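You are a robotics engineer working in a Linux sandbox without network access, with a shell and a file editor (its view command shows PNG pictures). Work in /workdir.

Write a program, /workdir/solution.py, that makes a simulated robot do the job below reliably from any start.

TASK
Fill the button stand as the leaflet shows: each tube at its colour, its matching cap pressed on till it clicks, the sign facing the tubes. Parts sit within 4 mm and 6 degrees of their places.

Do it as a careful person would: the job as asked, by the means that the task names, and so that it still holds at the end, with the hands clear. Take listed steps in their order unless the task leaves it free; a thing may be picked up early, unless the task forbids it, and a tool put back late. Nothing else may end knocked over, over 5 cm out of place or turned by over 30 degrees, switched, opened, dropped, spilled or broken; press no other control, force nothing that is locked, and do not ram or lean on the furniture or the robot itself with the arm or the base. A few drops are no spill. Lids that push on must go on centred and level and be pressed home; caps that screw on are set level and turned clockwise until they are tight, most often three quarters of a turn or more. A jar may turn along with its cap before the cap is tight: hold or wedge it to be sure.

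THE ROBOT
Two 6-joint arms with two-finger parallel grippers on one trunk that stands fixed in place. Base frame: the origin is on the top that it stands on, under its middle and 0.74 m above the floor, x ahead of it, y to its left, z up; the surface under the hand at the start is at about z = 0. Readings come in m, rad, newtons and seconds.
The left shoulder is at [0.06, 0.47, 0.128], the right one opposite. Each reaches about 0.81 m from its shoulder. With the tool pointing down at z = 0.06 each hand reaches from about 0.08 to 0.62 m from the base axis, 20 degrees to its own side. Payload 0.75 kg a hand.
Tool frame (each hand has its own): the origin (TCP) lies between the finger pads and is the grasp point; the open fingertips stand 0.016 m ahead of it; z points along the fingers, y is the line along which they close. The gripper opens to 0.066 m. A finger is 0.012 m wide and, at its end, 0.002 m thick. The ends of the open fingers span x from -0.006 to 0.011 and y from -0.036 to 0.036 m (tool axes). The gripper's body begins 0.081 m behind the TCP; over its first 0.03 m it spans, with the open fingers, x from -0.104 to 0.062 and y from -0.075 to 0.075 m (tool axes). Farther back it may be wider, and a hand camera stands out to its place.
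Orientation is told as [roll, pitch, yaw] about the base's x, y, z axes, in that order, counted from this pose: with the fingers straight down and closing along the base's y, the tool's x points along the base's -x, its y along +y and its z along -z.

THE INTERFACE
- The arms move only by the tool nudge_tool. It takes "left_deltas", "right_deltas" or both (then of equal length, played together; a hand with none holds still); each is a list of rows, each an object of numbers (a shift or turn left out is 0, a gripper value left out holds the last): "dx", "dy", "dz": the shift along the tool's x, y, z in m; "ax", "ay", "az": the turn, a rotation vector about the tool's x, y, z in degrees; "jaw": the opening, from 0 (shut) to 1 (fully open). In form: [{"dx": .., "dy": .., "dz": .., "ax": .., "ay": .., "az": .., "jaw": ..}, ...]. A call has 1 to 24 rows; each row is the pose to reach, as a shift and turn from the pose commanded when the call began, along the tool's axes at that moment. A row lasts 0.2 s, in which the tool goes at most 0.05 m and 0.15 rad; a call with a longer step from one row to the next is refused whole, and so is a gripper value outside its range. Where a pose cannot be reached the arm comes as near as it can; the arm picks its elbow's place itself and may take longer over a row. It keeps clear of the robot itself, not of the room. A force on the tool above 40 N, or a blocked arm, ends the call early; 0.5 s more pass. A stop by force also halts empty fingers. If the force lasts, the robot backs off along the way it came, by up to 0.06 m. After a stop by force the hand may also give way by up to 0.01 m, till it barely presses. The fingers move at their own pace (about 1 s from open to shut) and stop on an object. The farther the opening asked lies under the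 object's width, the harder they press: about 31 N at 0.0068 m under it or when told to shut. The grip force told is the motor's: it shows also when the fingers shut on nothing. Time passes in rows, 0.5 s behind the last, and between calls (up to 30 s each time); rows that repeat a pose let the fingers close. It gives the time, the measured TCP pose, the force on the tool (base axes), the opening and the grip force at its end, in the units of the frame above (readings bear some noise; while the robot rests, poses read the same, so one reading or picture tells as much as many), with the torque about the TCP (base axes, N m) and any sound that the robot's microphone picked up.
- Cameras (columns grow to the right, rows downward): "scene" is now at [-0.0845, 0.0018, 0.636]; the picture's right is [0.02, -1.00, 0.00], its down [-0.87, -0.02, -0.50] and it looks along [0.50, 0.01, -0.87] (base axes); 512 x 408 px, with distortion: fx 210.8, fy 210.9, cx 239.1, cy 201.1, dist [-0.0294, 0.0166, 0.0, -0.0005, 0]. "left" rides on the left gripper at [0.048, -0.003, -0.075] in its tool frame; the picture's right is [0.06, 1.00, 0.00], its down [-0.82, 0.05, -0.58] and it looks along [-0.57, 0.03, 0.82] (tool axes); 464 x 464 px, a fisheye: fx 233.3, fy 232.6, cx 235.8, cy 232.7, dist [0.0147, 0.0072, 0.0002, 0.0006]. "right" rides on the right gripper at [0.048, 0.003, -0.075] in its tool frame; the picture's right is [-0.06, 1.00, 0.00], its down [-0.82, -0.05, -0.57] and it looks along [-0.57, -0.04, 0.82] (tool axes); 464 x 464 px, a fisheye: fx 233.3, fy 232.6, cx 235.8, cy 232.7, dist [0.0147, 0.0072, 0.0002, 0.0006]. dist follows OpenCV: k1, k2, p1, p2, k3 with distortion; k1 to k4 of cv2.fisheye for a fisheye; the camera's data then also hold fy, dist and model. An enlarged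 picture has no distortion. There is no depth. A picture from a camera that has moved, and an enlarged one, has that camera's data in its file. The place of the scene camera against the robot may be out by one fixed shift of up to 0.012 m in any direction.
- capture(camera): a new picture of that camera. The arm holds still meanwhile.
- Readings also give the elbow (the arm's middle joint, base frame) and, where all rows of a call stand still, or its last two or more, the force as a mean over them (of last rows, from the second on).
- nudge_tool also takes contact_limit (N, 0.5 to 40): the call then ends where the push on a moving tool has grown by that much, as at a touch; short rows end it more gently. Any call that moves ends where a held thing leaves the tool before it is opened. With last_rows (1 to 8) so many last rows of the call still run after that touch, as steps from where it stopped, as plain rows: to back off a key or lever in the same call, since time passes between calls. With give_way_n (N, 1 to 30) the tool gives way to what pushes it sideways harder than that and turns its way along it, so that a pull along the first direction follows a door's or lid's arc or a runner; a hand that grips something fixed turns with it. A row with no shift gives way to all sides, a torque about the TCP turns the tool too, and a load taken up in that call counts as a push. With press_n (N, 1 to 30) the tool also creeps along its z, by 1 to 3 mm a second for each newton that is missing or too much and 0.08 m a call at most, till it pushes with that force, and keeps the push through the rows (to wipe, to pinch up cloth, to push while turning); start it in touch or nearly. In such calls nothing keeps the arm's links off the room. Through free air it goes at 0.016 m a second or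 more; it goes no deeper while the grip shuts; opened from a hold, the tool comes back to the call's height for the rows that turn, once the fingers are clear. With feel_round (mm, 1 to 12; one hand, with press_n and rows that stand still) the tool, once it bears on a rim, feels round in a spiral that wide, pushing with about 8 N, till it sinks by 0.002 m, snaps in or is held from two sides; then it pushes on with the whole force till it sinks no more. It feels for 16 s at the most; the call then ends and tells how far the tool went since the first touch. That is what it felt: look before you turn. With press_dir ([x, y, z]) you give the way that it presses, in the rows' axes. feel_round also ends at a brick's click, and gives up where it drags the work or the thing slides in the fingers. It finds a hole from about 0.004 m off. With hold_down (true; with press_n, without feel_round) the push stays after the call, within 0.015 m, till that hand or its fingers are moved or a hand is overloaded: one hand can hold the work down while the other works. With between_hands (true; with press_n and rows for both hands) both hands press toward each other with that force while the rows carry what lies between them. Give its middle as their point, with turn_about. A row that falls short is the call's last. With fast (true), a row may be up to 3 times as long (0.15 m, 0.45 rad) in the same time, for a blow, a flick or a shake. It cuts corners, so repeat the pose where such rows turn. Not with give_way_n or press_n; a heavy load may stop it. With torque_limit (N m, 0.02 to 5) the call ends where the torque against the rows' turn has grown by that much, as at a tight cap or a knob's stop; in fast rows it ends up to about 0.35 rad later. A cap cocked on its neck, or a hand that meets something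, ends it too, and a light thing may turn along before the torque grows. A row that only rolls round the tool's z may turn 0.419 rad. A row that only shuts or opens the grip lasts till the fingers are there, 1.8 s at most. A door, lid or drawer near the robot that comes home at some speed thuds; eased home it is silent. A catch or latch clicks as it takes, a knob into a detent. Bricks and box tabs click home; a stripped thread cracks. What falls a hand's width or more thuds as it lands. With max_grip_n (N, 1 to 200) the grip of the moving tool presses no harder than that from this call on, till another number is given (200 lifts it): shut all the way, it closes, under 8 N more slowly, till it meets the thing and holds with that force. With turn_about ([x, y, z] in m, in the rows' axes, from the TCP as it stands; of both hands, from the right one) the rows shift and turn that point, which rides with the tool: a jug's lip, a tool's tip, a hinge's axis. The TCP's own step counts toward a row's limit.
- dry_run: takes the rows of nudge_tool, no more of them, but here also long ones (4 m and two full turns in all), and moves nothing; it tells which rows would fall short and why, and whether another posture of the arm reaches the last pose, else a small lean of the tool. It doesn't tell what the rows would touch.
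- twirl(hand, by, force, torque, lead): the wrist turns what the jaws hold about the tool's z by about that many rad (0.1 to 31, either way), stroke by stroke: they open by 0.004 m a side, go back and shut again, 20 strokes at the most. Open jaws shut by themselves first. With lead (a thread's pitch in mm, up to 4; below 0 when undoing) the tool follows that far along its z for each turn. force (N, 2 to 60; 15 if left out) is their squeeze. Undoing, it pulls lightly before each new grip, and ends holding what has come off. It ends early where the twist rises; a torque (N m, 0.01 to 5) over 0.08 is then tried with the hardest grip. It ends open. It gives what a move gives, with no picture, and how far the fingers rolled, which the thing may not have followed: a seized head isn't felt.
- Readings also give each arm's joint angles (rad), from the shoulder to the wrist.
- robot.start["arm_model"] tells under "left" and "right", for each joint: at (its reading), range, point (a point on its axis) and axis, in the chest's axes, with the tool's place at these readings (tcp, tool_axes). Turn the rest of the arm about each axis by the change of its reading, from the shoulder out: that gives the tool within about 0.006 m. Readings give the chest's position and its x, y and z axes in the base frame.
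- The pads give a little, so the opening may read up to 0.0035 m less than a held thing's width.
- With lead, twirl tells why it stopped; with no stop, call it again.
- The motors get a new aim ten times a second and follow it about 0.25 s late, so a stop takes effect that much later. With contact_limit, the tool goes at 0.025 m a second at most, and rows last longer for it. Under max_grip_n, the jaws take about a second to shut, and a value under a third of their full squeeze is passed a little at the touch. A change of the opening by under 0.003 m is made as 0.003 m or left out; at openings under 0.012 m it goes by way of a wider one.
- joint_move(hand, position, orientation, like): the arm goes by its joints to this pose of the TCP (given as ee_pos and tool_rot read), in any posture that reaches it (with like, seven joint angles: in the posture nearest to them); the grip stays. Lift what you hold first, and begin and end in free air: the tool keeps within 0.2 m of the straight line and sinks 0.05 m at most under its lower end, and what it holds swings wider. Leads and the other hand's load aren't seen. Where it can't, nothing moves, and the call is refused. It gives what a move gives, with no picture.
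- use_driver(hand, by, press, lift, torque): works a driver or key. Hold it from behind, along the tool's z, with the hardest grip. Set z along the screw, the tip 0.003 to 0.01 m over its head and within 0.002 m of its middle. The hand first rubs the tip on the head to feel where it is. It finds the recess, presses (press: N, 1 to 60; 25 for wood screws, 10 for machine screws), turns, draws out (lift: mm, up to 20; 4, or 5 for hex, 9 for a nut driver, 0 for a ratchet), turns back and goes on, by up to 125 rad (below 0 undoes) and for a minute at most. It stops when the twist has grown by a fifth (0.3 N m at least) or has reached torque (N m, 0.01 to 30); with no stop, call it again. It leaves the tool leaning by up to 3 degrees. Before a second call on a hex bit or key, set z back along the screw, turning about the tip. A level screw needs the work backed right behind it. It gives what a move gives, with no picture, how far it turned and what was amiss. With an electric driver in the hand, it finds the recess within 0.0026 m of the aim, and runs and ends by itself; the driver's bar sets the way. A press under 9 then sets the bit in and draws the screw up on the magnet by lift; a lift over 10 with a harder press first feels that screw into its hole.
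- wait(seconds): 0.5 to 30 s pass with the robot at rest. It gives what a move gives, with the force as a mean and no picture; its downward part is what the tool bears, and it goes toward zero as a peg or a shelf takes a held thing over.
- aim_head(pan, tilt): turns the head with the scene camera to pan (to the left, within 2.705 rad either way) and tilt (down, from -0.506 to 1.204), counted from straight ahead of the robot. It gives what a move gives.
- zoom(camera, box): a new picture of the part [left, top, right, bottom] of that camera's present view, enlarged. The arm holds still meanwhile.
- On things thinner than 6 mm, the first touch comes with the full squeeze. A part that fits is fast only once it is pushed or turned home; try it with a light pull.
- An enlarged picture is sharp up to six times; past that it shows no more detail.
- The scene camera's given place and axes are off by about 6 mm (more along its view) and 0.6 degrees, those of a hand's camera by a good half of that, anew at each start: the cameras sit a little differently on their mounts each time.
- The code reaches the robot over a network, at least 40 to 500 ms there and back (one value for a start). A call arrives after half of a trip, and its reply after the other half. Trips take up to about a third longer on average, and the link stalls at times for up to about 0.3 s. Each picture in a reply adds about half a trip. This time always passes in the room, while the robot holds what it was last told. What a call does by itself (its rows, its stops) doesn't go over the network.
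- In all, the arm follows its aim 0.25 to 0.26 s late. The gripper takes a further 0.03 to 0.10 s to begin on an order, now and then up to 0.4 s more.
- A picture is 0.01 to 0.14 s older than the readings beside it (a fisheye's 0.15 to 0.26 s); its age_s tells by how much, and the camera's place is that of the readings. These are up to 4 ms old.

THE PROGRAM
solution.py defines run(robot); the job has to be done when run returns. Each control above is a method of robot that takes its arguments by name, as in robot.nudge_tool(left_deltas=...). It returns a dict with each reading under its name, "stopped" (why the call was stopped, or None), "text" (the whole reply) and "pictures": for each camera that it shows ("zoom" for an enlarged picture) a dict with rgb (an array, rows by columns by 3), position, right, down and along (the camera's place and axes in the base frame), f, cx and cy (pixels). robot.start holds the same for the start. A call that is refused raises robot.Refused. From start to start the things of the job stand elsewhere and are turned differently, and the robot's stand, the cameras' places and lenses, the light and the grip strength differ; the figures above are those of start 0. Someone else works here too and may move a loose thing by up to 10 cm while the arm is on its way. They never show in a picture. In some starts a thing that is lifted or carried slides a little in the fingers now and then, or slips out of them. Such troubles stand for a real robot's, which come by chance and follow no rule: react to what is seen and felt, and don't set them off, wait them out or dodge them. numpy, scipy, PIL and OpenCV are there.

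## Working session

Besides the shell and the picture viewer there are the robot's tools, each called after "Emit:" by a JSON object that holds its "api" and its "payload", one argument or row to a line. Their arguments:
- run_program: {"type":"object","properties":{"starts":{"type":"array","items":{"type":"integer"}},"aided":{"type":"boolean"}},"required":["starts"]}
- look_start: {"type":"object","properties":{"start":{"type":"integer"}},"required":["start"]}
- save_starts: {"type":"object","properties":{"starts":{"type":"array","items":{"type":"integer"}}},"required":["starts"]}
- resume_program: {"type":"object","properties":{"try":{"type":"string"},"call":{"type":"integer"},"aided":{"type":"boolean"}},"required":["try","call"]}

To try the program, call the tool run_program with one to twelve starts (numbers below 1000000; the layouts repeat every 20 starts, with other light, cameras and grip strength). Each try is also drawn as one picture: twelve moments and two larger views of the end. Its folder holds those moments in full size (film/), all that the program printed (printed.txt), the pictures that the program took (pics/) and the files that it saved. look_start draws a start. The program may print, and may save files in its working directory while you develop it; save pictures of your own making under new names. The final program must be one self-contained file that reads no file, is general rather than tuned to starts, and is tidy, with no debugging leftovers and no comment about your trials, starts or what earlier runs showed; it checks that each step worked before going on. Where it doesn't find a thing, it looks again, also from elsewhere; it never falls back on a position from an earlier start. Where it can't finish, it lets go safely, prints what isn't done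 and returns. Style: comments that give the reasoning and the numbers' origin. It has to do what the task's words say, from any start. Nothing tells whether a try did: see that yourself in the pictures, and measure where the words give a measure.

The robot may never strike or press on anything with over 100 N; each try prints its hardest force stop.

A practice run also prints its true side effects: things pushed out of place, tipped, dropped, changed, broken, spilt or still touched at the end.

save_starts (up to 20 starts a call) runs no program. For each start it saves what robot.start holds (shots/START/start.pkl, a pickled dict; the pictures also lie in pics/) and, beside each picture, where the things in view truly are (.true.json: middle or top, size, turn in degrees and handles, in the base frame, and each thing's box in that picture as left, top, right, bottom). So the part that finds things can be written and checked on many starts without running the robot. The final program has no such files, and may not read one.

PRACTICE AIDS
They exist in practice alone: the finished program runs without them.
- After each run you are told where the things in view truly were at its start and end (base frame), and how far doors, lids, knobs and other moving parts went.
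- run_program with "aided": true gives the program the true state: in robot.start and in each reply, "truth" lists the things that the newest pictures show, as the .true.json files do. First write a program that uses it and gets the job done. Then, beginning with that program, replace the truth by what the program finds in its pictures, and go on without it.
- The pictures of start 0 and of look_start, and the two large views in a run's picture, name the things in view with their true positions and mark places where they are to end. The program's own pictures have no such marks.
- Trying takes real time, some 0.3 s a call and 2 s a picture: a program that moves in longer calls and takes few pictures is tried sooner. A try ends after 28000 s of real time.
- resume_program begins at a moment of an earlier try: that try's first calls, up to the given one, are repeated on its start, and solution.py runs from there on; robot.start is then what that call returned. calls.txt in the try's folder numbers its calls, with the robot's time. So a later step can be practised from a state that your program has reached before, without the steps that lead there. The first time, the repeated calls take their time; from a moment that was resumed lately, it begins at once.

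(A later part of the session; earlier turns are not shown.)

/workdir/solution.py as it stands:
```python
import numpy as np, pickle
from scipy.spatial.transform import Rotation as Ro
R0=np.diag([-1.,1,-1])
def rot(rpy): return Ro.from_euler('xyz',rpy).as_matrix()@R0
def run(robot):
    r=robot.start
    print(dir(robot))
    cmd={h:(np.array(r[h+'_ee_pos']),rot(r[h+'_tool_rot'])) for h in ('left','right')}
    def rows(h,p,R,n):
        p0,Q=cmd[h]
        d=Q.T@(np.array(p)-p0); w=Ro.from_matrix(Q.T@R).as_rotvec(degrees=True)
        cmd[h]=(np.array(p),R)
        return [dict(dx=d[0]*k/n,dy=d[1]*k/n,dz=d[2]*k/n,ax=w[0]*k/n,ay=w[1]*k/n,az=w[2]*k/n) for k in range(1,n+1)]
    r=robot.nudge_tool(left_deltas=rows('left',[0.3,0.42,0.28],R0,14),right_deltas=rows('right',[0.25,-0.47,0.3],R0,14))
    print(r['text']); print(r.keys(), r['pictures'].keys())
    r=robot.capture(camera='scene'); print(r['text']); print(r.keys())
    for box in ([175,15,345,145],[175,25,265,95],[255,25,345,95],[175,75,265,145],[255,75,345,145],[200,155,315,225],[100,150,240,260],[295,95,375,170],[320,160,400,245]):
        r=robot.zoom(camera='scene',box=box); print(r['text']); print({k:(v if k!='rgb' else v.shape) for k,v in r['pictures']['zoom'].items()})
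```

Emit:
{"api": "run_program", "payload": {
  "starts": [11],
  "aided": true
}}

```text
start 11: the program ran to its end; ended at 4 s after 11 calls; force stops 0; side effects: none; picture: runs/003_start11/film.png
truly, at the start (base frame, m): button stand middle [0.318, -0.06, 0.02], turned -101.0 degrees; red button tube middle [0.361, 0.215, 0.045], turned -164.0 degrees; yellow button tube middle [0.243, 0.309, 0.045], turned -96.0 degrees; green button tube middle [0.164, 0.082, 0.045], turned 89.0 degrees; blue button tube middle [0.325, 0.146, 0.045], turned 58.0 degrees; buttons sign middle [0.46, -0.288, 0.085], turned -91.0 degrees; red button cap middle [0.377, -0.281, 0.01], turned -83.0 degrees; yellow button cap middle [0.315, -0.292, 0.01], turned -22.0 degrees; green button cap middle [0.312, -0.377, 0.01], turned -152.0 degrees; blue button cap middle [0.191, -0.276, 0.01], turned -175.0 degrees; sign holder middle [0.46, -0.288, 0.015], turned -91.0 degrees; leaflet middle [0.623, -0.059, 0.133], turned -93.0 degrees
truly, at the end (base frame, m): button stand middle [0.318, -0.06, 0.02], turned -101.0 degrees; red button tube middle [0.361, 0.215, 0.045], turned -164.0 degrees; yellow button tube middle [0.243, 0.309, 0.045], turned -96.0 degrees; green button tube middle [0.164, 0.082, 0.045], turned 89.0 degrees; blue button tube middle [0.325, 0.146, 0.045], turned 58.0 degrees; buttons sign middle [0.46, -0.288, 0.085], turned -91.0 degrees; red button cap middle [0.377, -0.281, 0.01], turned -83.0 degrees; yellow button cap middle [0.315, -0.292, 0.01], turned -22.0 degrees; green button cap middle [0.312, -0.377, 0.01], turned -152.0 degrees; blue button cap middle [0.191, -0.276, 0.01], turned -175.0 degrees; orange sieve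 middle [0.26, 0.508, 0.012], turned -65.0 degrees; purple sieve middle [0.385, 0.508, 0.012], turned 35.0 degrees; catch pan middle [0.26, 0.638, 0.012], turned -90.0 degrees; green sieve middle [0.385, 0.638, 0.012], turned -15.0 degrees; bead funnel middle [0.495, 0.66, 0.035], turned -90.0 degrees; sign holder middle [0.46, -0.288, 0.015], turned -91.0 degrees
cy': 568.5, 'age_s': 0.042, 'rgb': (410, 512, 3)}
5.64 times; it has an f, cx and cy of its own
{'position': array([-0.0821, -0.0014,  0.6383]), 'right': array([-0.0169, -0.9999,  0.    ]), 'down': array([-0.8509,  0.0144, -0.5251]), 'along': array([ 0.525 , -0.0089, -0.851 ]), 'f': 1541.2, 'cx': 364.2, 'cy': 1005.7, 'age_s': 0.046, 'rgb': (410, 512, 3)}
5.61 times; it has an f, cx and cy of its own
{'position': array([-0.0821, -0.0014,  0.6383]), 'right': array([-0.0169, -0.9999,  0.    ]), 'down': array([-0.8509,  0.0144, -0.5251]), 'along': array([ 0.525 , -0.0089, -0.851 ]), 'f': 1533.8, 'cx': -89.6, 'cy': 1002.9, 'age_s': 0.026, 'rgb': (410, 512, 3)}
5.65 times; it has an f, cx and cy of its own
{'position': array([-0.0821, -0.0014,  0.6383]), 'right': array([-0.0169, -0.9999,  0.    ]), 'down': array([-0.8509,  0.0144, -0.5251]), 'along': array([ 0.525 , -0.0089, -0.851 ]), 'f': 1545.6, 'cx': 364.3, 'cy': 721.8, 'age_s': 0.04, 'rgb': (410, 512, 3)}
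5.63 times; it has an f, cx and cy of its own
{'position': array([-0.0821, -0.0014,  0.6383]), 'right': array([-0.0169, -0.9999,  0.    ]), 'down': array([-0.8509,  0.0144, -0.5251]), 'along': array([ 0.525 , -0.0089, -0.851 ]), 'f': 1539.7, 'cx': -90.0, 'cy': 720.9, 'age_s': 0.021, 'rgb': (410, 512, 3)}
4.44 times; it has an f, cx and cy of its own
{'position': array([-0.0821, -0.0014,  0.6383]), 'right': array([-0.0169, -0.9999,  0.    ]), 'down': array([-0.8509,  0.0144, -0.5251]), 'along': array([ 0.525 , -0.0089, -0.851 ]), 'f': 1214.2, 'cx': 173.7, 'cy': 254.2, 'age_s': 0.034, 'rgb': (410, 512, 3)}
3.63 times; it has an f, cx and cy of its own
{'position': array([-0.0821, -0.0014,  0.6383]), 'right': array([-0.0169, -0.9999,  0.    ]), 'down': array([-0.8509,  0.0144, -0.5251]), 'along': array([ 0.525 , -0.0089, -0.851 ]), 'f': 993.6, 'cx': 508.8, 'cy': 190.5, 'age_s': 0.048, 'rgb': (410, 512, 3)}
5.39 times; it has an f, cx and cy of its own
{'position': array([-0.0821, -0.0014,  0.6383]), 'right': array([-0.0169, -0.9999,  0.    ]), 'down': array([-0.8509,  0.0144, -0.5251]), 'along': array([ 0.525 , -0.0089, -0.851 ]), 'f': 1475.3, 'cx': -265.4, 'cy': 577.6, 'age_s': 0.052, 'rgb': (410, 512, 3)}
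4.77 times; it has an f, cx and cy of its own
{'position': array([-0.0821, -0.0014,  0.6383]), 'right': array([-0.0169, -0.9999,  0.    ]), 'down': array([-0.8509,  0.0144, -0.5251]), 'along': array([ 0.525 , -0.0089, -0.851 ]), 'f': 1305.3, 'cx': -325.4, 'cy': 197.9, 'age_s': 0.042, 'rgb': (410, 512, 3)}
```

```bash
cd /workdir; ls -R runs/003_start11 | head -60; head -c 3500 runs/003_start11/printed.txt; cat runs/003_start11/calls.txt | cut -c1-300; python3 -c "
from PIL import Image
import glob
fs=sorted(glob.glob('runs/003_start11/pics/*zoom*.png'))
W=Image.new('RGB',(512*3,410*3))
for i,f in enumerate(fs): W.paste(Image.open(f),(512*(i%3),410*(i//3)))
W.save('view/a.png')"
```

```text
runs/003_start11:
calls.txt
film
film.png
pics
printed.txt
solution.py

runs/003_start11/film:
00_0s.png
01_0s.png
02_0s.png
03_3s.png
04_3s.png
05_3s.png
06_3s.png
07_3s.png
08_3s.png
09_4s.png
10_4s.png
11_4s.png

runs/003_start11/pics:
000_left.json
000_left.png
000_right.json
000_right.png
000_scene.json
000_scene.png
002_scene.json
002_scene.png
003_zoom.json
003_zoom.png
004_zoom.json
004_zoom.png
005_zoom.json
005_zoom.png
006_zoom.json
006_zoom.png
007_zoom.json
007_zoom.png
008_zoom.json
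008_zoom.png
009_zoom.json
009_zoom.png
010_zoom.json
010_zoom.png
011_zoom.json
011_zoom.png
['Refused', '__class__', '__delattr__', '__dict__', '__dir__', '__doc__', '__eq__', '__firstlineno__', '__format__', '__ge__', '__getattr__', '__getattribute__', '__getstate__', '__gt__', '__hash__', '__init__', '__init_subclass__', '__le__', '__lt__', '__module__', '__ne__', '__new__', '__reduce__', '__reduce_ex__', '__repr__', '__setattr__', '__sizeof__', '__static_attributes__', '__str__', '__subclasshook__', '__weakref__', '_answer', '_n', 'start']
clock: 3.4
left_ee_pos: [0.3027, 0.4187, 0.2788]
left_tool_rot: [-0.011, -0.003, 0.004]
left_contact_force: [2.2, -1.1, 1.6]
left_wrist_torque: [0.0, -0.01, 0.03]
left_opening: 0.066
left_grip_force: 0.0
left_joint angles: [0.201, -0.356, 0.0, 1.765, 0.009, 1.728, 0.204]
left_elbow: [0.0121, 0.4799, 0.4299]
right_ee_pos: [0.2515, -0.4708, 0.2992]
right_tool_rot: [0.01, -0.007, -0.005]
right_contact_force: [1.1, -0.2, 2.3]
right_wrist_torque: [-0.02, -0.04, -0.06]
right_opening: 0.066
right_grip_force: 0.1
right_joint angles: [-0.014, -0.524, 0.0, 1.822, 0.01, 1.838, -0.007]
right_elbow: [-0.039, -0.4691, 0.4178]
left joints allow a turn about the tool's z of: [3.142, -2.793]
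right joints allow a turn about the tool's z of: [2.967, -2.967]
chest position: [-0.0001, -0.0001, 0.1279]
chest axes: [[1.0, 0.0, 0.0], [0.0, 1.0, 0.0], [0.0, 0.0, 1.0]]
head pan, tilt: [-0.017, 1.018]
dict_keys(['stopped', 'text', 'clock', 'left_ee_pos', 'left_tool_rot', 'left_contact_force', 'left_wrist_torque', 'left_opening', 'left_grip_force', 'left_joint angles', 'left_elbow', 'right_ee_pos', 'right_tool_rot', 'right_contact_force', 'right_wrist_torque', 'right_opening', 'right_grip_force', 'right_joint angles', 'right_elbow', "left joints allow a turn about the tool's z of", "right joints allow a turn about the tool's z of", 'chest position', 'chest axes', 'head pan, tilt', 'truth', 'pictures']) dict_keys([])
taken
dict_keys(['stopped', 'text', 'taken', 'truth', 'pictures'])
2.98 times; it has an f, cx and cy of its own
{'position': array([-0.0821, -0.0014,  0.6383]), 'right': array([-0.0169, -0.9999,  0.    ]), 'down': array([-0.8509,  0.0144, -0.5251]), 'along': array([ 0.525 , -0.0089, -0.851 ]), 'f': 813.7, 'cx': 192.5, 'cy': 568.5, 'age_s': 0.042, 'rgb': (410, 512, 3)}
5.64 times; it has an f, cx and cy of its own
{'position': array([-0.0821, -0.0014,  0.6383]), 'right': array([-0.0169, -0.9999,  0.    ]), 'down': array([-0.8509,  0.0144, -0.5251]), 'along': array([ 0.525 , -0.0089, -0.851 ]), 'f': 1541.2, 'cx': 364.2, 'cy': 1005.7, 'age_s': 0.046, 'rgb': (410, 512, 3)}
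5.61 times; it has an f, cx and cy of its own
{'position': array([-0.0821, -0.0014,  0.6383]), 'right': array([-0.0169, -0.9999,  0.    ]), 'down': array([-0.8509,  0.0144, -0.5251]), 'along': array([ 0.525 , -0.0089, -0.851 ]), 'f': 1533.8, 'cx': -89.6, 'cy': 1002.9, 'age_s': 0.026, 'rgb': (410, 512, 3)}
5.65 times; it has an f, cx and cy of its own
{'position': array([-0.0821, -0.0014,  0.6383]), 'right': array([-0.0169, -0.9999,  0.    ]), 'down': array([-0.8509,  0.0144, -0.5251]), 'along': array([ 0.525 , -0.0089, -0.851 ]), 'f': 1545.6, 'cx': 364.3, 'cy': 721.8, 'age_s': 0.04, 'rgb': (410, 512, 3)}
5.63 times; it has an f, cx and cy of its own
{'position': array([-0.0821, -0.0014,  0.6383]), 'right': array([-0.0169, -0.9999,  0.    ]), 'down': array([-0.8509,  0.0144, -0.5251]), 'along': array([ 0.525 , -0.0089, -0.851 ]), 'f': 1539.7, 'cx': -90.0, 'cy': 720.9, 'age_s': 0.021, 'rgb': (410, 512, 3)}
4.44 times; it has an f, cx and cy1 3.4 s nudge_tool
2 3.4 s capture
3 3.5 s zoom
4 3.6 s zoom
5 3.6 s zoom
6 3.7 s zoom
7 3.8 s zoom
8 3.9 s zoom
9 4.0 s zoom
10 4.0 s zoom
11 4.1 s zoom
```

View /workdir/view/a.png

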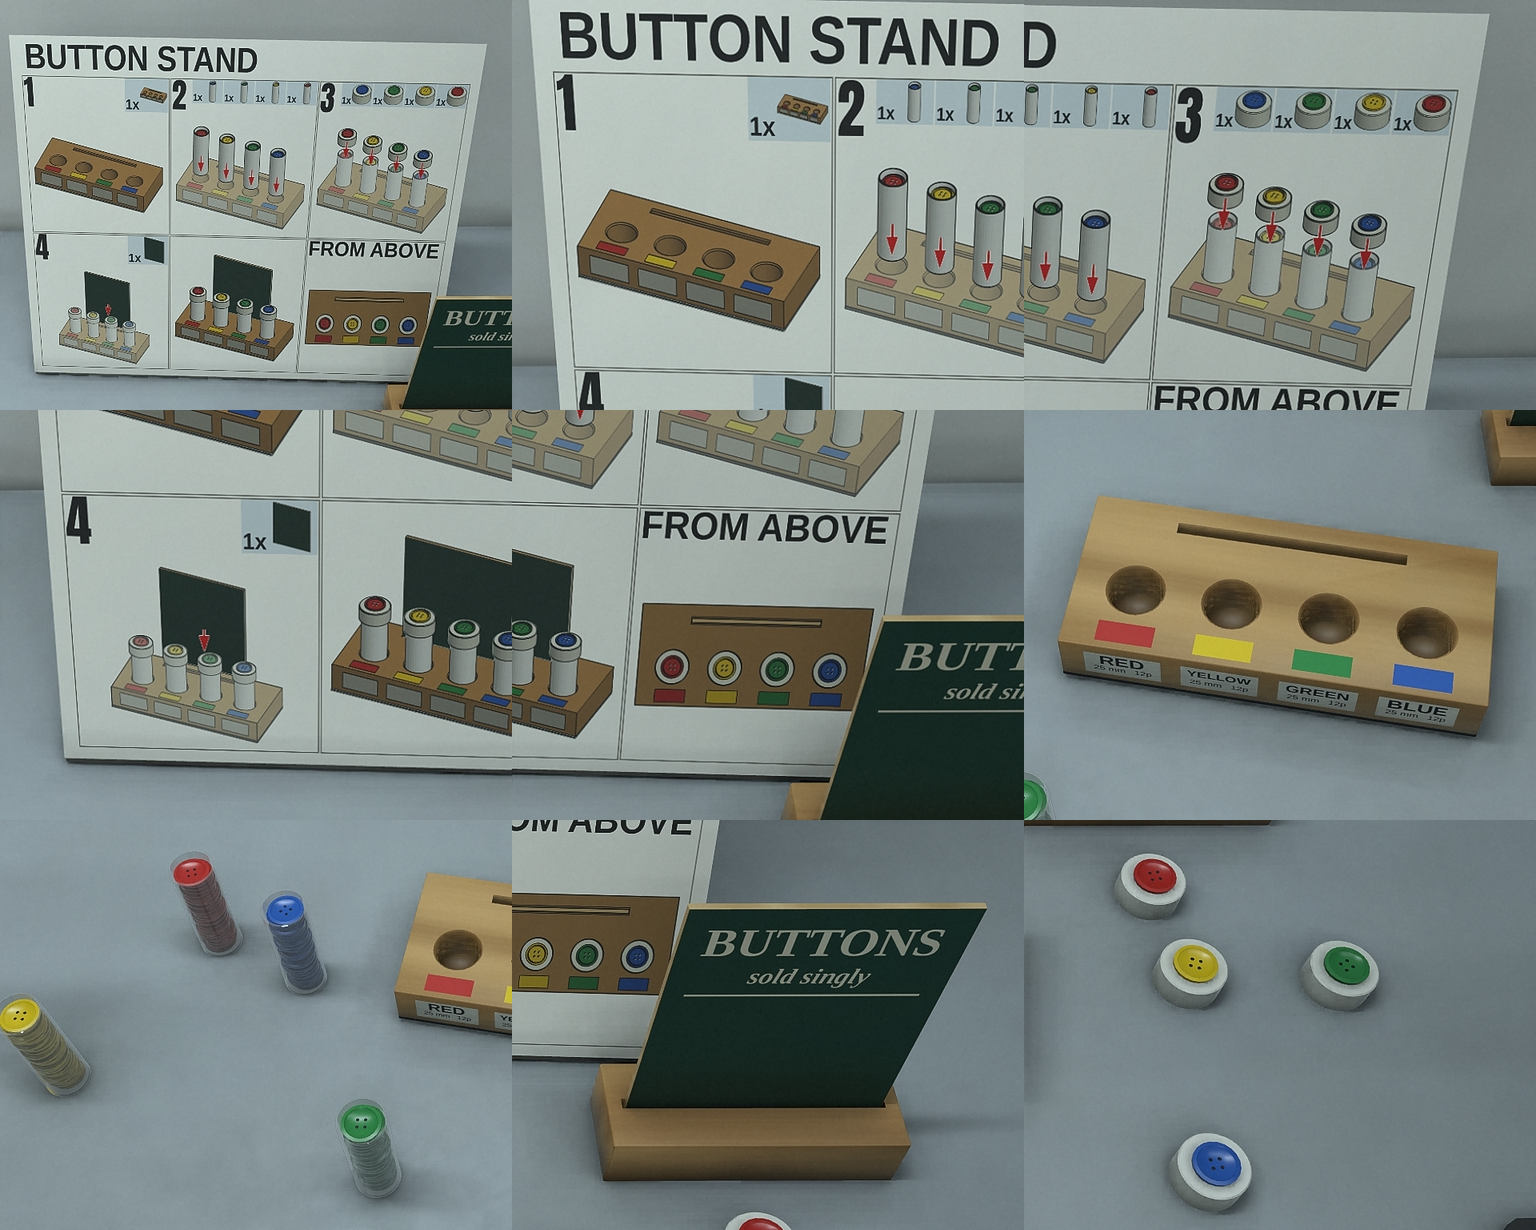

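View /workdir/runs/003_start11/film.png

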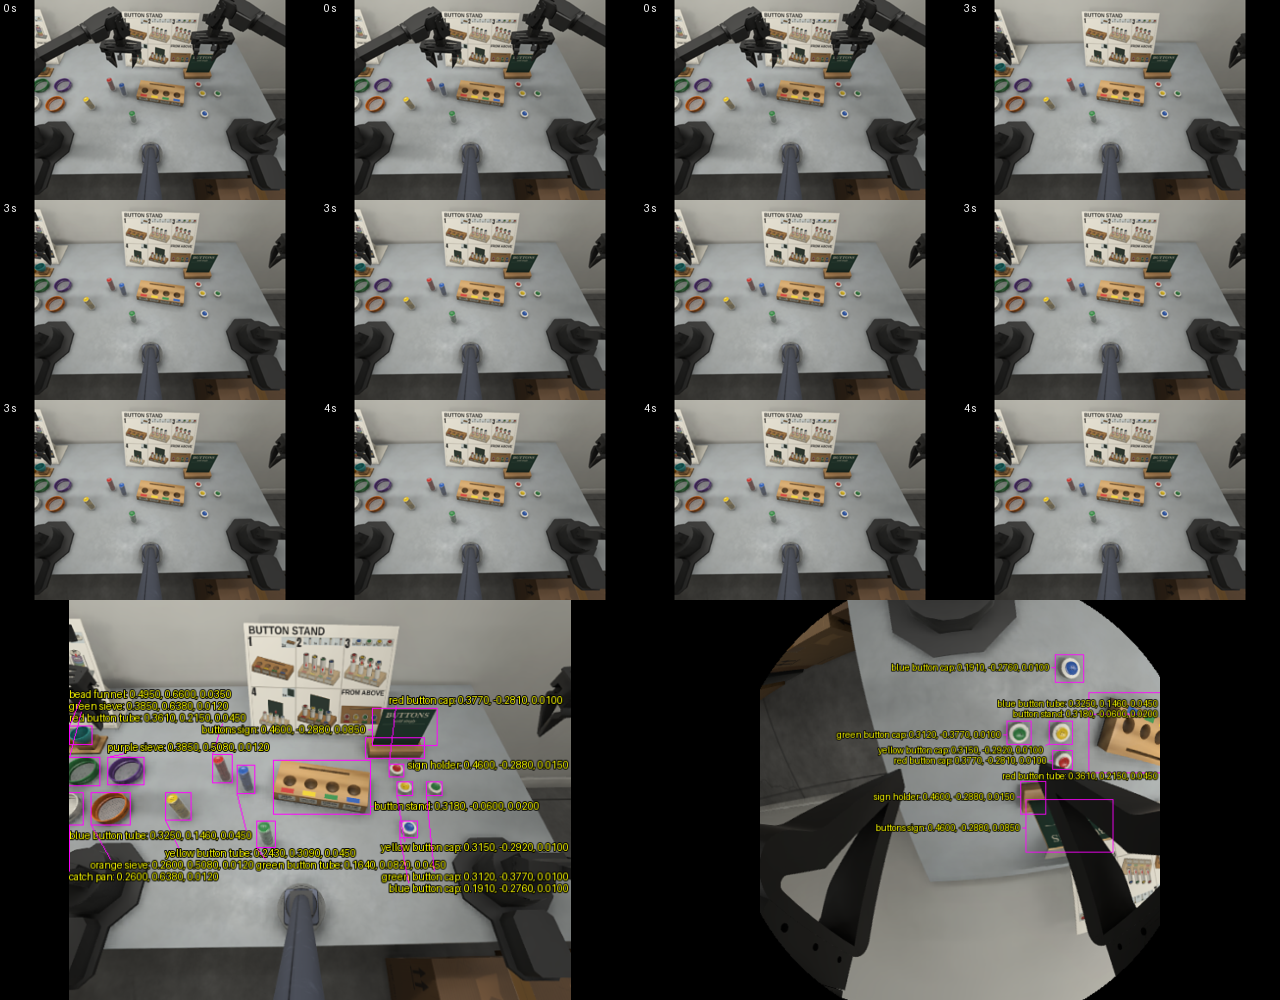

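```bash
mkdir -p /workdir/dev; cd /workdir; cat > dev/explib.py <<'EOF'
import numpy as np, pickle, time
from scipy.spatial.transform import Rotation as Ro
R0=np.diag([-1.,1,-1])
np.set_printoptions(precision=4,suppress=True,linewidth=200)
def rot(rpy): return Ro.from_euler('xyz',rpy).as_matrix()@R0
def tool(az,tilt=0):
    return Ro.from_euler('z',az,degrees=True).as_matrix()@Ro.from_euler('y',-tilt,degrees=True).as_matrix()@R0
class X:
    def __init__(s,robot):
        s.rb=robot; s.r=robot.start; s.log=[]; s.n=0
        s.cmd={h:s.pose(h) for h in ('left','right')}
        s.truth={t['name']:t for t in robot.start.get('truth',[])}
    def pose(s,h): return np.array(s.r[h+'_ee_pos']),rot(s.r[h+'_tool_rot'])
    def call(s,name,tag='',**kw):
        r=getattr(s.rb,name)(**kw); s.n+=1
        if 'clock' in r: s.r=r
        for t in r.get('truth',[]): s.truth[t['name']]=t
        s.log.append(dict(n=s.n,name=name,tag=tag,kw=kw,r={k:v for k,v in r.items() if k!='pictures'},state={k:v for k,v in s.r.items() if k not in('pictures','truth')},cmd=dict(s.cmd)))
        return r
    def rows(s,h,p,R,n,jaw=None):
        p0,Q=s.cmd[h]
        d=Q.T@(np.array(p)-p0); w=Ro.from_matrix(Q.T@R).as_rotvec(degrees=True)
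        s.cmd[h]=(np.array(p,float),R)
        out=[]
        for k in range(1,n+1):
            f=k/n
            row=dict(dx=d[0]*f,dy=d[1]*f,dz=d[2]*f,ax=w[0]*f,ay=w[1]*f,az=w[2]*f)
            if jaw is not None: row['jaw']=jaw
            out.append(row)
        return out
    def need(s,h,p,R,step=0.04):
        p0,Q=s.cmd[h]
        return int(max(1,np.ceil(np.linalg.norm(np.array(p)-p0)/step),np.ceil(Ro.from_matrix(Q.T@R).magnitude()/0.14)))
    def move(s,h,p,R=None,jaw=None,step=0.04,tag='',hold=0,**kw):
        if R is None: R=s.cmd[h][1]
        n=min(24-hold,s.need(h,p,R,step)); rows=s.rows(h,p,R,n,jaw); rows+=rows[-1:]*hold
        r=s.call('nudge_tool',tag,**{h+'_deltas':rows},**kw)
        if r['stopped']: print('STOPPED',r['stopped'])
        return r
    def park(s):
        a=([0.28,0.44,0.28],R0); b=([0.25,-0.47,0.3],R0)
        n=max(s.need('left',*a),s.need('right',*b))
        s.call('nudge_tool',left_deltas=s.rows('left',*a,n),right_deltas=s.rows('right',*b,n))
    def err(s,h):
        p,R=s.pose(h); c,Q=s.cmd[h]
        return (p-c)*1000, Ro.from_matrix(R@Q.T).as_rotvec(degrees=True)
    def save(s): pickle.dump(s.log,open('log.pkl','wb'))
EOF
cat > dev/e1.py <<'EOF'
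def run(robot):
    x=X(robot); x.park()
    x.call('capture',camera='scene')
    c=np.array(x.truth['button stand']['centre'])
    h='left'
    for (dx,dy,z,az,tilt) in [(0,0.03,0.2,0,0),(0,0.03,0.2,-60,0),(0,0.06,0.14,-60,0),(0.0,0.06,0.14,-120,0),(0,0.05,0.14,-60,30),(-0.1,0.08,0.2,-60,0),(0.04,0.13,0.2,-60,0),(0,0.06,0.2,30,0),(0,0.06,0.2,100,0),(0,0.06,0.14,-60,0)]:
        x.move(h,[c[0]+dx,c[1]+dy,z],tool(az,tilt))
        print('err',*x.err(h),x.r[h+'_contact_force'],x.r[h+'_joint angles'])
        x.call('capture',camera=h,tag='cal')
    x.call('zoom',camera='scene',box=[170,60,310,200])
    x.move(h,[c[0],c[1]+0.08,0.14],tool(-60,0))
    for ax in range(3):
        for st in [0.5,0.5,0.5,0.5,1,1,2,-0.5,-0.5,-0.5,-0.5,-1,-1,-2]:
            p=x.cmd[h][0].copy(); p[ax]+=st/1000
            p0=x.pose(h)[0]
            x.move(h,p)
            print(ax,st,'moved',(x.pose(h)[0]-p0)*1000,'err',*x.err(h),x.r[h+'_contact_force'])
    x.call('wait',seconds=2); print('err',*x.err(h)); print(x.r['text'])
    x.move(h,[0.25,0.0,0.22],tool(0,0)); x.call('zoom',camera='scene',box=[170,30,310,200])
    x.move(h,[0.25,0.0,0.22],tool(-90,0)); x.call('zoom',camera='scene',box=[170,30,310,200])
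    x.move('right',[0.25,-0.25,0.22],tool(90,50)); x.call('capture',camera='right')
    x.move(h,[0.25,0.0,0.22],tool(0,0)); x.call('capture',camera='right')
    x.save()
EOF
cat dev/explib.py dev/e1.py > solution.py
```

```text
(no output)
```

Emit:
{"api": "run_program", "payload": {
  "starts": [11],
  "aided": true
}}

```text
start 11: the program ran to its end; ended at 74 s after 75 calls; force stops 0; side effects: none; picture: runs/004_start11/film.png
truly, at the start (base frame, m): button stand middle [0.318, -0.06, 0.02], turned -101.0 degrees; red button tube middle [0.361, 0.215, 0.045], turned -164.0 degrees; yellow button tube middle [0.243, 0.309, 0.045], turned -96.0 degrees; green button tube middle [0.164, 0.082, 0.045], turned 89.0 degrees; blue button tube middle [0.325, 0.146, 0.045], turned 58.0 degrees; buttons sign middle [0.46, -0.288, 0.085], turned -91.0 degrees; red button cap middle [0.377, -0.281, 0.01], turned -83.0 degrees; yellow button cap middle [0.315, -0.292, 0.01], turned -22.0 degrees; green button cap middle [0.312, -0.377, 0.01], turned -152.0 degrees; blue button cap middle [0.191, -0.276, 0.01], turned -175.0 degrees; sign holder middle [0.46, -0.288, 0.015], turned -91.0 degrees; leaflet middle [0.623, -0.059, 0.133], turned -93.0 degrees
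truly, at the end (base frame, m): button stand middle [0.318, -0.06, 0.02], turned -101.0 degrees; red button tube middle [0.361, 0.215, 0.045], turned -164.0 degrees; yellow button tube middle [0.243, 0.309, 0.045], turned -96.0 degrees; green button tube middle [0.164, 0.082, 0.045], turned 89.0 degrees; blue button tube middle [0.325, 0.146, 0.045], turned 58.0 degrees; buttons sign middle [0.46, -0.288, 0.085], turned -91.0 degrees; red button cap middle [0.377, -0.281, 0.01], turned -83.0 degrees; yellow button cap middle [0.315, -0.292, 0.01], turned -22.0 degrees; green button cap middle [0.312, -0.377, 0.01], turned -152.0 degrees; blue button cap middle [0.191, -0.276, 0.01], turned -175.0 degrees; sign holder middle [0.46, -0.288, 0.015], turned -91.0 degrees; leaflet middle [0.623, -0.059, 0.133], turned -93.0 degrees
605  0.1161 -0.1045] [0.8, -2.2, -0.9]
1 -1 moved [-0.3  0.4 -0.1] err [-3.8 28.3 -1.9] [ 0.7808  0.2515 -0.1045] [-0.1, 0.3, -2.2]
1 -1 moved [ 0.  -0.1  0.2] err [-3.8 29.2 -1.7] [ 0.7808  0.2515 -0.1045] [-0.5, 1.7, -1.1]
1 -2 moved [ 0.5 -1.   2.6] err [-3.3 30.2  0.9] [ 0.5898  0.0092 -0.1046] [-1.6, 2.7, -1.3]
2 0.5 moved [ 0.2 -0.5  0.9] err [-3.1 29.7  1.3] [ 0.4905 -0.048  -0.1043] [-1.2, 3.5, -1.1]
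2 0.5 moved [ 0.1 -0.3  1.9] err [-3.  29.4  2.7] [ 0.3912 -0.1054 -0.1613] [-1.0, 2.8, -1.3]
2 0.5 moved [ 0.1 -0.1  0.1] err [-2.9 29.3  2.3] [ 0.3912 -0.1054 -0.1613] [-1.9, 3.8, -1.8]
2 0.5 moved [ 0.  -0.2  0.7] err [-2.9 29.1  2.5] [ 0.3912 -0.1054 -0.1613] [-1.2, 2.6, -0.7]
2 1 moved [-0.1  0.1  0.1] err [-3.  29.2  1.6] [ 0.3912 -0.1054 -0.1613] [-1.5, 2.6, -1.4]
2 1 moved [-0.3  0.4  0.2] err [-3.3 29.6  0.8] [ 0.5898  0.0092 -0.1046] [-1.5, 2.6, -1.5]
2 2 moved [ 0.3 -0.4  2.4] err [-3.  29.2  1.2] [ 0.3912 -0.1052 -0.104 ] [-1.6, 4.3, -2.5]
2 -0.5 moved [ 0.  -0.1  0.1] err [-3.  29.1  1.8] [ 0.3912 -0.1052 -0.104 ] [-1.0, 2.1, -2.0]
2 -0.5 moved [ 0.  -0.1  0.1] err [-3.  29.   2.4] [ 0.3912 -0.1052 -0.104 ] [-0.4, 1.8, -0.4]
2 -0.5 moved [ 0.  -0.3  0. ] err [-3.  28.7  2.9] [ 0.3416 -0.1338 -0.1038] [-0.9, 0.6, -0.2]
2 -0.5 moved [ 0.  -0.1  0. ] err [-3.  28.6  3.4] [ 0.2709 -0.2407 -0.1036] [-0.8, 0.8, 0.2]
2 -1 moved [ 0.2 -0.3  0. ] err [-2.8 28.3  4.4] [ 0.2709 -0.2407 -0.1036] [-0.8, 2.3, -0.7]
2 -1 moved [ 0.7 -1.2  0.3] err [-2.1 27.1  5.7] [-0.0059 -0.334  -0.1028] [0.1, -0.6, 0.6]
2 -2 moved [ 0.4 -0.5 -0.4] err [-1.7 26.6  7.3] [-0.2045 -0.4484 -0.1023] [1.6, -1.6, 1.3]
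err [-2.1 26.7  6.6] [-0.2045 -0.4484 -0.1023]
clock: 62.4
left_ee_pos: [0.3159, 0.0467, 0.1466]
left_tool_rot: [0.005, -0.007, -1.049]
left_contact_force: [1.7, -1.7, 1.1]
left_mean force: [1.21, -1.82, 0.87]
left_wrist_torque: [0.02, 0.08, -0.08]
left_opening: 0.066
left_grip_force: 0.1
left_joint angles: [1.028, 0.49, 0.0, 1.14, -0.005, 1.504, -0.021]
left_elbow: [0.1599, 0.3039, 0.3648]
right_ee_pos: [0.2491, -0.469, 0.2985]
right_tool_rot: [0.01, 0.0, -0.005]
right_contact_force: [0.9, -0.4, 0.4]
right_mean force: [0.16, 0.15, 0.04]
right_wrist_torque: [0.02, 0.02, -0.04]
right_opening: 0.066
right_grip_force: 0.0
right_joint angles: [-0.005, -0.529, 0.0, 1.826, 0.01, 1.845, 0.002]
right_elbow: [-0.0401, -0.4688, 0.417]
chest position: [-0.0001, -0.0001, 0.1279]
chest axes: [[1.0, 0.0, 0.0], [0.0, 1.0, 0.0], [0.0, 0.0, 1.0]]
head pan, tilt: [-0.017, 1.018]
```

```bash
cd /workdir; d=$(ls -d runs/* | tail -1); ls $d $d/pics | head -70; cat $d/printed.txt
```

```text
runs/004_start11:
calls.txt
film
film.png
log.pkl
pics
printed.txt
solution.py

runs/004_start11/pics:
000_left.json
000_left.png
000_right.json
000_right.png
000_scene.json
000_scene.png
002_scene.json
002_scene.png
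004_left.json
004_left.png
007_left.json
007_left.png
009_left.json
009_left.png
011_left.json
011_left.png
014_left.json
014_left.png
016_left.json
016_left.png
018_left.json
018_left.png
021_left.json
021_left.png
023_left.json
023_left.png
026_left.json
026_left.png
027_zoom.json
027_zoom.png
080_zoom.json
080_zoom.png
082_zoom.json
082_zoom.png
085_right.json
085_right.png
087_right.json
087_right.png
err [-1.3 27.7  6.3] [ 0.1149  0.1143 -0.2866] [-0.6, 2.0, -0.5] [1.073, 0.86, 0.0, 0.272, 0.002, 2.011, 1.066]
err [-0.1 25.7 -6.9] [0.9066 0.2663 0.8116] [3.2, -4.9, 0.8] [1.073, 0.848, 0.0, 0.344, -0.003, 1.965, 0.038]
err [-3.9 25.2 -2.7] [0.6811 0.196  0.1822] [2.3, -4.4, 0.9] [1.054, 0.583, 0.0, 1.016, -0.003, 1.555, 0.009]
err [-5.  26.7 -2.9] [0.8397 0.3095 0.0834] [0.0, -0.8, -0.8] [1.052, 0.578, 0.0, 1.025, -0.003, 1.555, -1.04]
err [-0.2 26.7 -2.3] [ 0.7999  0.1712 -0.2482] [2.5, -2.6, 0.2] [1.056, 0.271, 0.0, 1.602, -0.009, 0.759, 0.007]
err [-5.  30.   4.5] [-0.0051 -0.796  -0.2155] [-1.5, 4.2, -2.0] [1.227, 0.304, 0.0, 1.241, -0.014, 1.593, 0.176]
err [-5.4 28.7  3.8] [ 0.2014 -0.3468  0.2978] [-2.1, 4.4, -1.7] [0.906, 0.407, 0.0, 1.086, -0.007, 1.649, -0.136]
err [-3.1 29.3  4.3] [ 0.0151 -0.2558 -0.0918] [-2.2, 5.6, -2.9] [1.047, 0.581, 0.0, 0.796, -0.002, 1.763, 1.567]
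err [-3.  29.2  4.3] [ 0.4147 -0.0449 -0.4776] [-2.4, 3.9, -2.4] [1.047, 0.59, 0.0, 0.78, -0.003, 1.777, 2.784]
err [-1.7 26.6  0. ] [0.4619 0.0049 0.6981] [2.5, -3.6, 1.2] [1.049, 0.578, 0.0, 1.018, -0.003, 1.555, 0.012]
0 0.5 moved [ 0.2  0.8 -0.7] err [-6.6 23.9 -3.4] [ 0.6319  0.1657 -0.1042] [1.9, -4.8, -0.2]
0 0.5 moved [0.1 0.5 0.1] err [-7.  24.4 -3.3] [ 0.6816  0.1943 -0.1043] [1.9, -2.5, 0.5]
0 0.5 moved [ 1.5  0.8 -0.1] err [-6.  25.2 -3.4] [ 0.6816  0.1943 -0.1043] [1.1, -1.9, -0.4]
0 0.5 moved [-0.1  0.3  0.1] err [-6.6 25.5 -3.3] [ 0.7808  0.2515 -0.1045] [0.5, -0.8, -0.5]
0 1 moved [0.6 0.5 0.3] err [-7. 26. -3.] [ 0.7808  0.2515 -0.1045] [-0.6, 0.3, -1.4]
0 1 moved [0.7 0.9 0.1] err [-7.3 26.9 -2.9] [ 0.7808  0.2515 -0.1045] [-0.4, 1.5, -2.7]
0 2 moved [ 2.1 -0.6  3. ] err [-7.2 26.3  0.1] [ 0.5326  0.1085 -0.104 ] [-1.6, 2.0, -1.4]
0 -0.5 moved [ 0.2 -0.1  0.2] err [-6.5 26.2  0.3] [ 0.5326  0.1085 -0.104 ] [-1.0, -1.1, -1.0]
0 -0.5 moved [0.1 0.  0. ] err [-5.9 26.2  0.3] [ 0.4333  0.0513 -0.1039] [0.3, -0.2, -0.8]
0 -0.5 moved [0.1 0.  0.1] err [-5.3 26.2  0.4] [ 0.4333  0.0513 -0.1039] [-0.4, -0.6, 0.4]
0 -0.5 moved [0.1 0.  0.1] err [-4.7 26.2  0.5] [ 0.4333  0.0513 -0.1039] [0.3, -0.9, -1.5]
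0 -1 moved [ 0.1 -0.2  0.1] err [-3.6 26.   0.6] [ 0.334  -0.0059 -0.1037] [1.5, -2.8, 0.3]
0 -1 moved [0. 0. 0.] err [-2.6 26.   0.6] [ 0.334  -0.0059 -0.1037] [1.6, -1.9, 0.8]
0 -2 moved [ 0.   0.2 -1.3] err [-0.6 26.2 -0.7] [ 0.4333  0.0513 -0.1039] [3.1, -4.2, 0.4]
1 0.5 moved [-0.3  0.5 -1.6] err [-0.9 26.2 -2.3] [ 0.5326  0.1085 -0.104 ] [3.1, -4.2, 1.0]
1 0.5 moved [-0.1  0.1 -0.2] err [-1.  25.8 -2.5] [ 0.5326  0.1085 -0.104 ] [2.3, -6.2, 0.8]
1 0.5 moved [-0.5  0.8 -0.5] err [-1.5 26.1 -3. ] [ 0.6605  0.1161 -0.1045] [2.6, -4.8, 0.1]
1 0.5 moved [-0.2  0.1 -0.3] err [-1.7 25.7 -3.3] [ 0.7102  0.1447 -0.1046] [3.8, -4.9, 0.8]
1 1 moved [-0.1  0.3  0.6] err [-1.8 25.  -2.7] [ 0.6605  0.1161 -0.1045] [2.3, -4.3, 0.2]
1 1 moved [-0.6  0.5 -0.3] err [-2.4 24.5 -3. ] [ 0.7102  0.1447 -0.1046] [3.3, -4.6, 1.0]
1 2 moved [-0.9  2.   1.5] err [-3.3 24.5 -1.5] [ 0.6605  0.1161 -0.1045] [2.8, -4.8, 0.4]
1 -0.5 moved [-0.1  0.1  0. ] err [-3.4 25.1 -1.5] [ 0.6605  0.1161 -0.1045] [2.1, -4.8, 0.3]
1 -0.5 moved [ 0.1  0.  -0.5] err [-3.3 25.6 -2. ] [ 0.6605  0.1161 -0.1045] [2.2, -3.5, 0.4]
1 -0.5 moved [0.  0.1 0.1] err [-3.3 26.2 -1.9] [ 0.6605  0.1161 -0.1045] [2.5, -4.3, 0.3]
1 -0.5 moved [-0.2  0.2  0.1] err [-3.5 26.9 -1.8] [ 0.6605  0.1161 -0.1045] [0.8, -2.2, -0.9]
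1 -1 moved [-0.3  0.4 -0.1] err [-3.8 28.3 -1.9] [ 0.7808  0.2515 -0.1045] [-0.1, 0.3, -2.2]
1 -1 moved [ 0.  -0.1  0.2] err [-3.8 29.2 -1.7] [ 0.7808  0.2515 -0.1045] [-0.5, 1.7, -1.1]
1 -2 moved [ 0.5 -1.   2.6] err [-3.3 30.2  0.9] [ 0.5898  0.0092 -0.1046] [-1.6, 2.7, -1.3]
2 0.5 moved [ 0.2 -0.5  0.9] err [-3.1 29.7  1.3] [ 0.4905 -0.048  -0.1043] [-1.2, 3.5, -1.1]
2 0.5 moved [ 0.1 -0.3  1.9] err [-3.  29.4  2.7] [ 0.3912 -0.1054 -0.1613] [-1.0, 2.8, -1.3]
2 0.5 moved [ 0.1 -0.1  0.1] err [-2.9 29.3  2.3] [ 0.3912 -0.1054 -0.1613] [-1.9, 3.8, -1.8]
2 0.5 moved [ 0.  -0.2  0.7] err [-2.9 29.1  2.5] [ 0.3912 -0.1054 -0.1613] [-1.2, 2.6, -0.7]
2 1 moved [-0.1  0.1  0.1] err [-3.  29.2  1.6] [ 0.3912 -0.1054 -0.1613] [-1.5, 2.6, -1.4]
2 1 moved [-0.3  0.4  0.2] err [-3.3 29.6  0.8] [ 0.5898  0.0092 -0.1046] [-1.5, 2.6, -1.5]
2 2 moved [ 0.3 -0.4  2.4] err [-3.  29.2  1.2] [ 0.3912 -0.1052 -0.104 ] [-1.6, 4.3, -2.5]
2 -0.5 moved [ 0.  -0.1  0.1] err [-3.  29.1  1.8] [ 0.3912 -0.1052 -0.104 ] [-1.0, 2.1, -2.0]
2 -0.5 moved [ 0.  -0.1  0.1] err [-3.  29.   2.4] [ 0.3912 -0.1052 -0.104 ] [-0.4, 1.8, -0.4]
2 -0.5 moved [ 0.  -0.3  0. ] err [-3.  28.7  2.9] [ 0.3416 -0.1338 -0.1038] [-0.9, 0.6, -0.2]
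2 -0.5 moved [ 0.  -0.1  0. ] err [-3.  28.6  3.4] [ 0.2709 -0.2407 -0.1036] [-0.8, 0.8, 0.2]
2 -1 moved [ 0.2 -0.3  0. ] err [-2.8 28.3  4.4] [ 0.2709 -0.2407 -0.1036] [-0.8, 2.3, -0.7]
2 -1 moved [ 0.7 -1.2  0.3] err [-2.1 27.1  5.7] [-0.0059 -0.334  -0.1028] [0.1, -0.6, 0.6]
2 -2 moved [ 0.4 -0.5 -0.4] err [-1.7 26.6  7.3] [-0.2045 -0.4484 -0.1023] [1.6, -1.6, 1.3]
err [-2.1 26.7  6.6] [-0.2045 -0.4484 -0.1023]
clock: 62.4
left_ee_pos: [0.3159, 0.0467, 0.1466]
left_tool_rot: [0.005, -0.007, -1.049]
left_contact_force: [1.7, -1.7, 1.1]
left_mean force: [1.21, -1.82, 0.87]
left_wrist_torque: [0.02, 0.08, -0.08]
left_opening: 0.066
left_grip_force: 0.1
left_joint angles: [1.028, 0.49, 0.0, 1.14, -0.005, 1.504, -0.021]
left_elbow: [0.1599, 0.3039, 0.3648]
right_ee_pos: [0.2491, -0.469, 0.2985]
right_tool_rot: [0.01, 0.0, -0.005]
right_contact_force: [0.9, -0.4, 0.4]
right_mean force: [0.16, 0.15, 0.04]
right_wrist_torque: [0.02, 0.02, -0.04]
right_opening: 0.066
right_grip_force: 0.0
right_joint angles: [-0.005, -0.529, 0.0, 1.826, 0.01, 1.845, 0.002]
right_elbow: [-0.0401, -0.4688, 0.417]
chest position: [-0.0001, -0.0001, 0.1279]
chest axes: [[1.0, 0.0, 0.0], [0.0, 1.0, 0.0], [0.0, 0.0, 1.0]]
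head pan, tilt: [-0.017, 1.018]
```

```bash
cd /workdir; cat > dev/mont.py <<'EOF'
import sys,glob
from PIL import Image, ImageDraw
out=sys.argv[1]; cols=int(sys.argv[2]); fs=[]
for a in sys.argv[3:]: fs+=sorted(glob.glob(a))
ims=[Image.open(f).convert('RGB') for f in fs]
w=max(i.width for i in ims); h=max(i.height for i in ims)
W=Image.new('RGB',(w*cols,h*((len(ims)+cols-1)//cols)))
for k,(i,f) in enumerate(zip(ims,fs)):
    ImageDraw.Draw(i).text((3,3),f.split('/')[-1],fill=(255,255,0)); W.paste(i,(w*(k%cols),h*(k//cols)))
W.save(out)
EOF
python3 dev/mont.py view/a.png 3 'runs/004_start11/pics/0[01][1-9]_left.png' runs/004_start11/pics/021_left.png runs/004_start11/pics/023_left.png; python3 dev/mont.py view/b.png 2 'runs/004_start11/pics/08*png'
```

```text
(no output)
```

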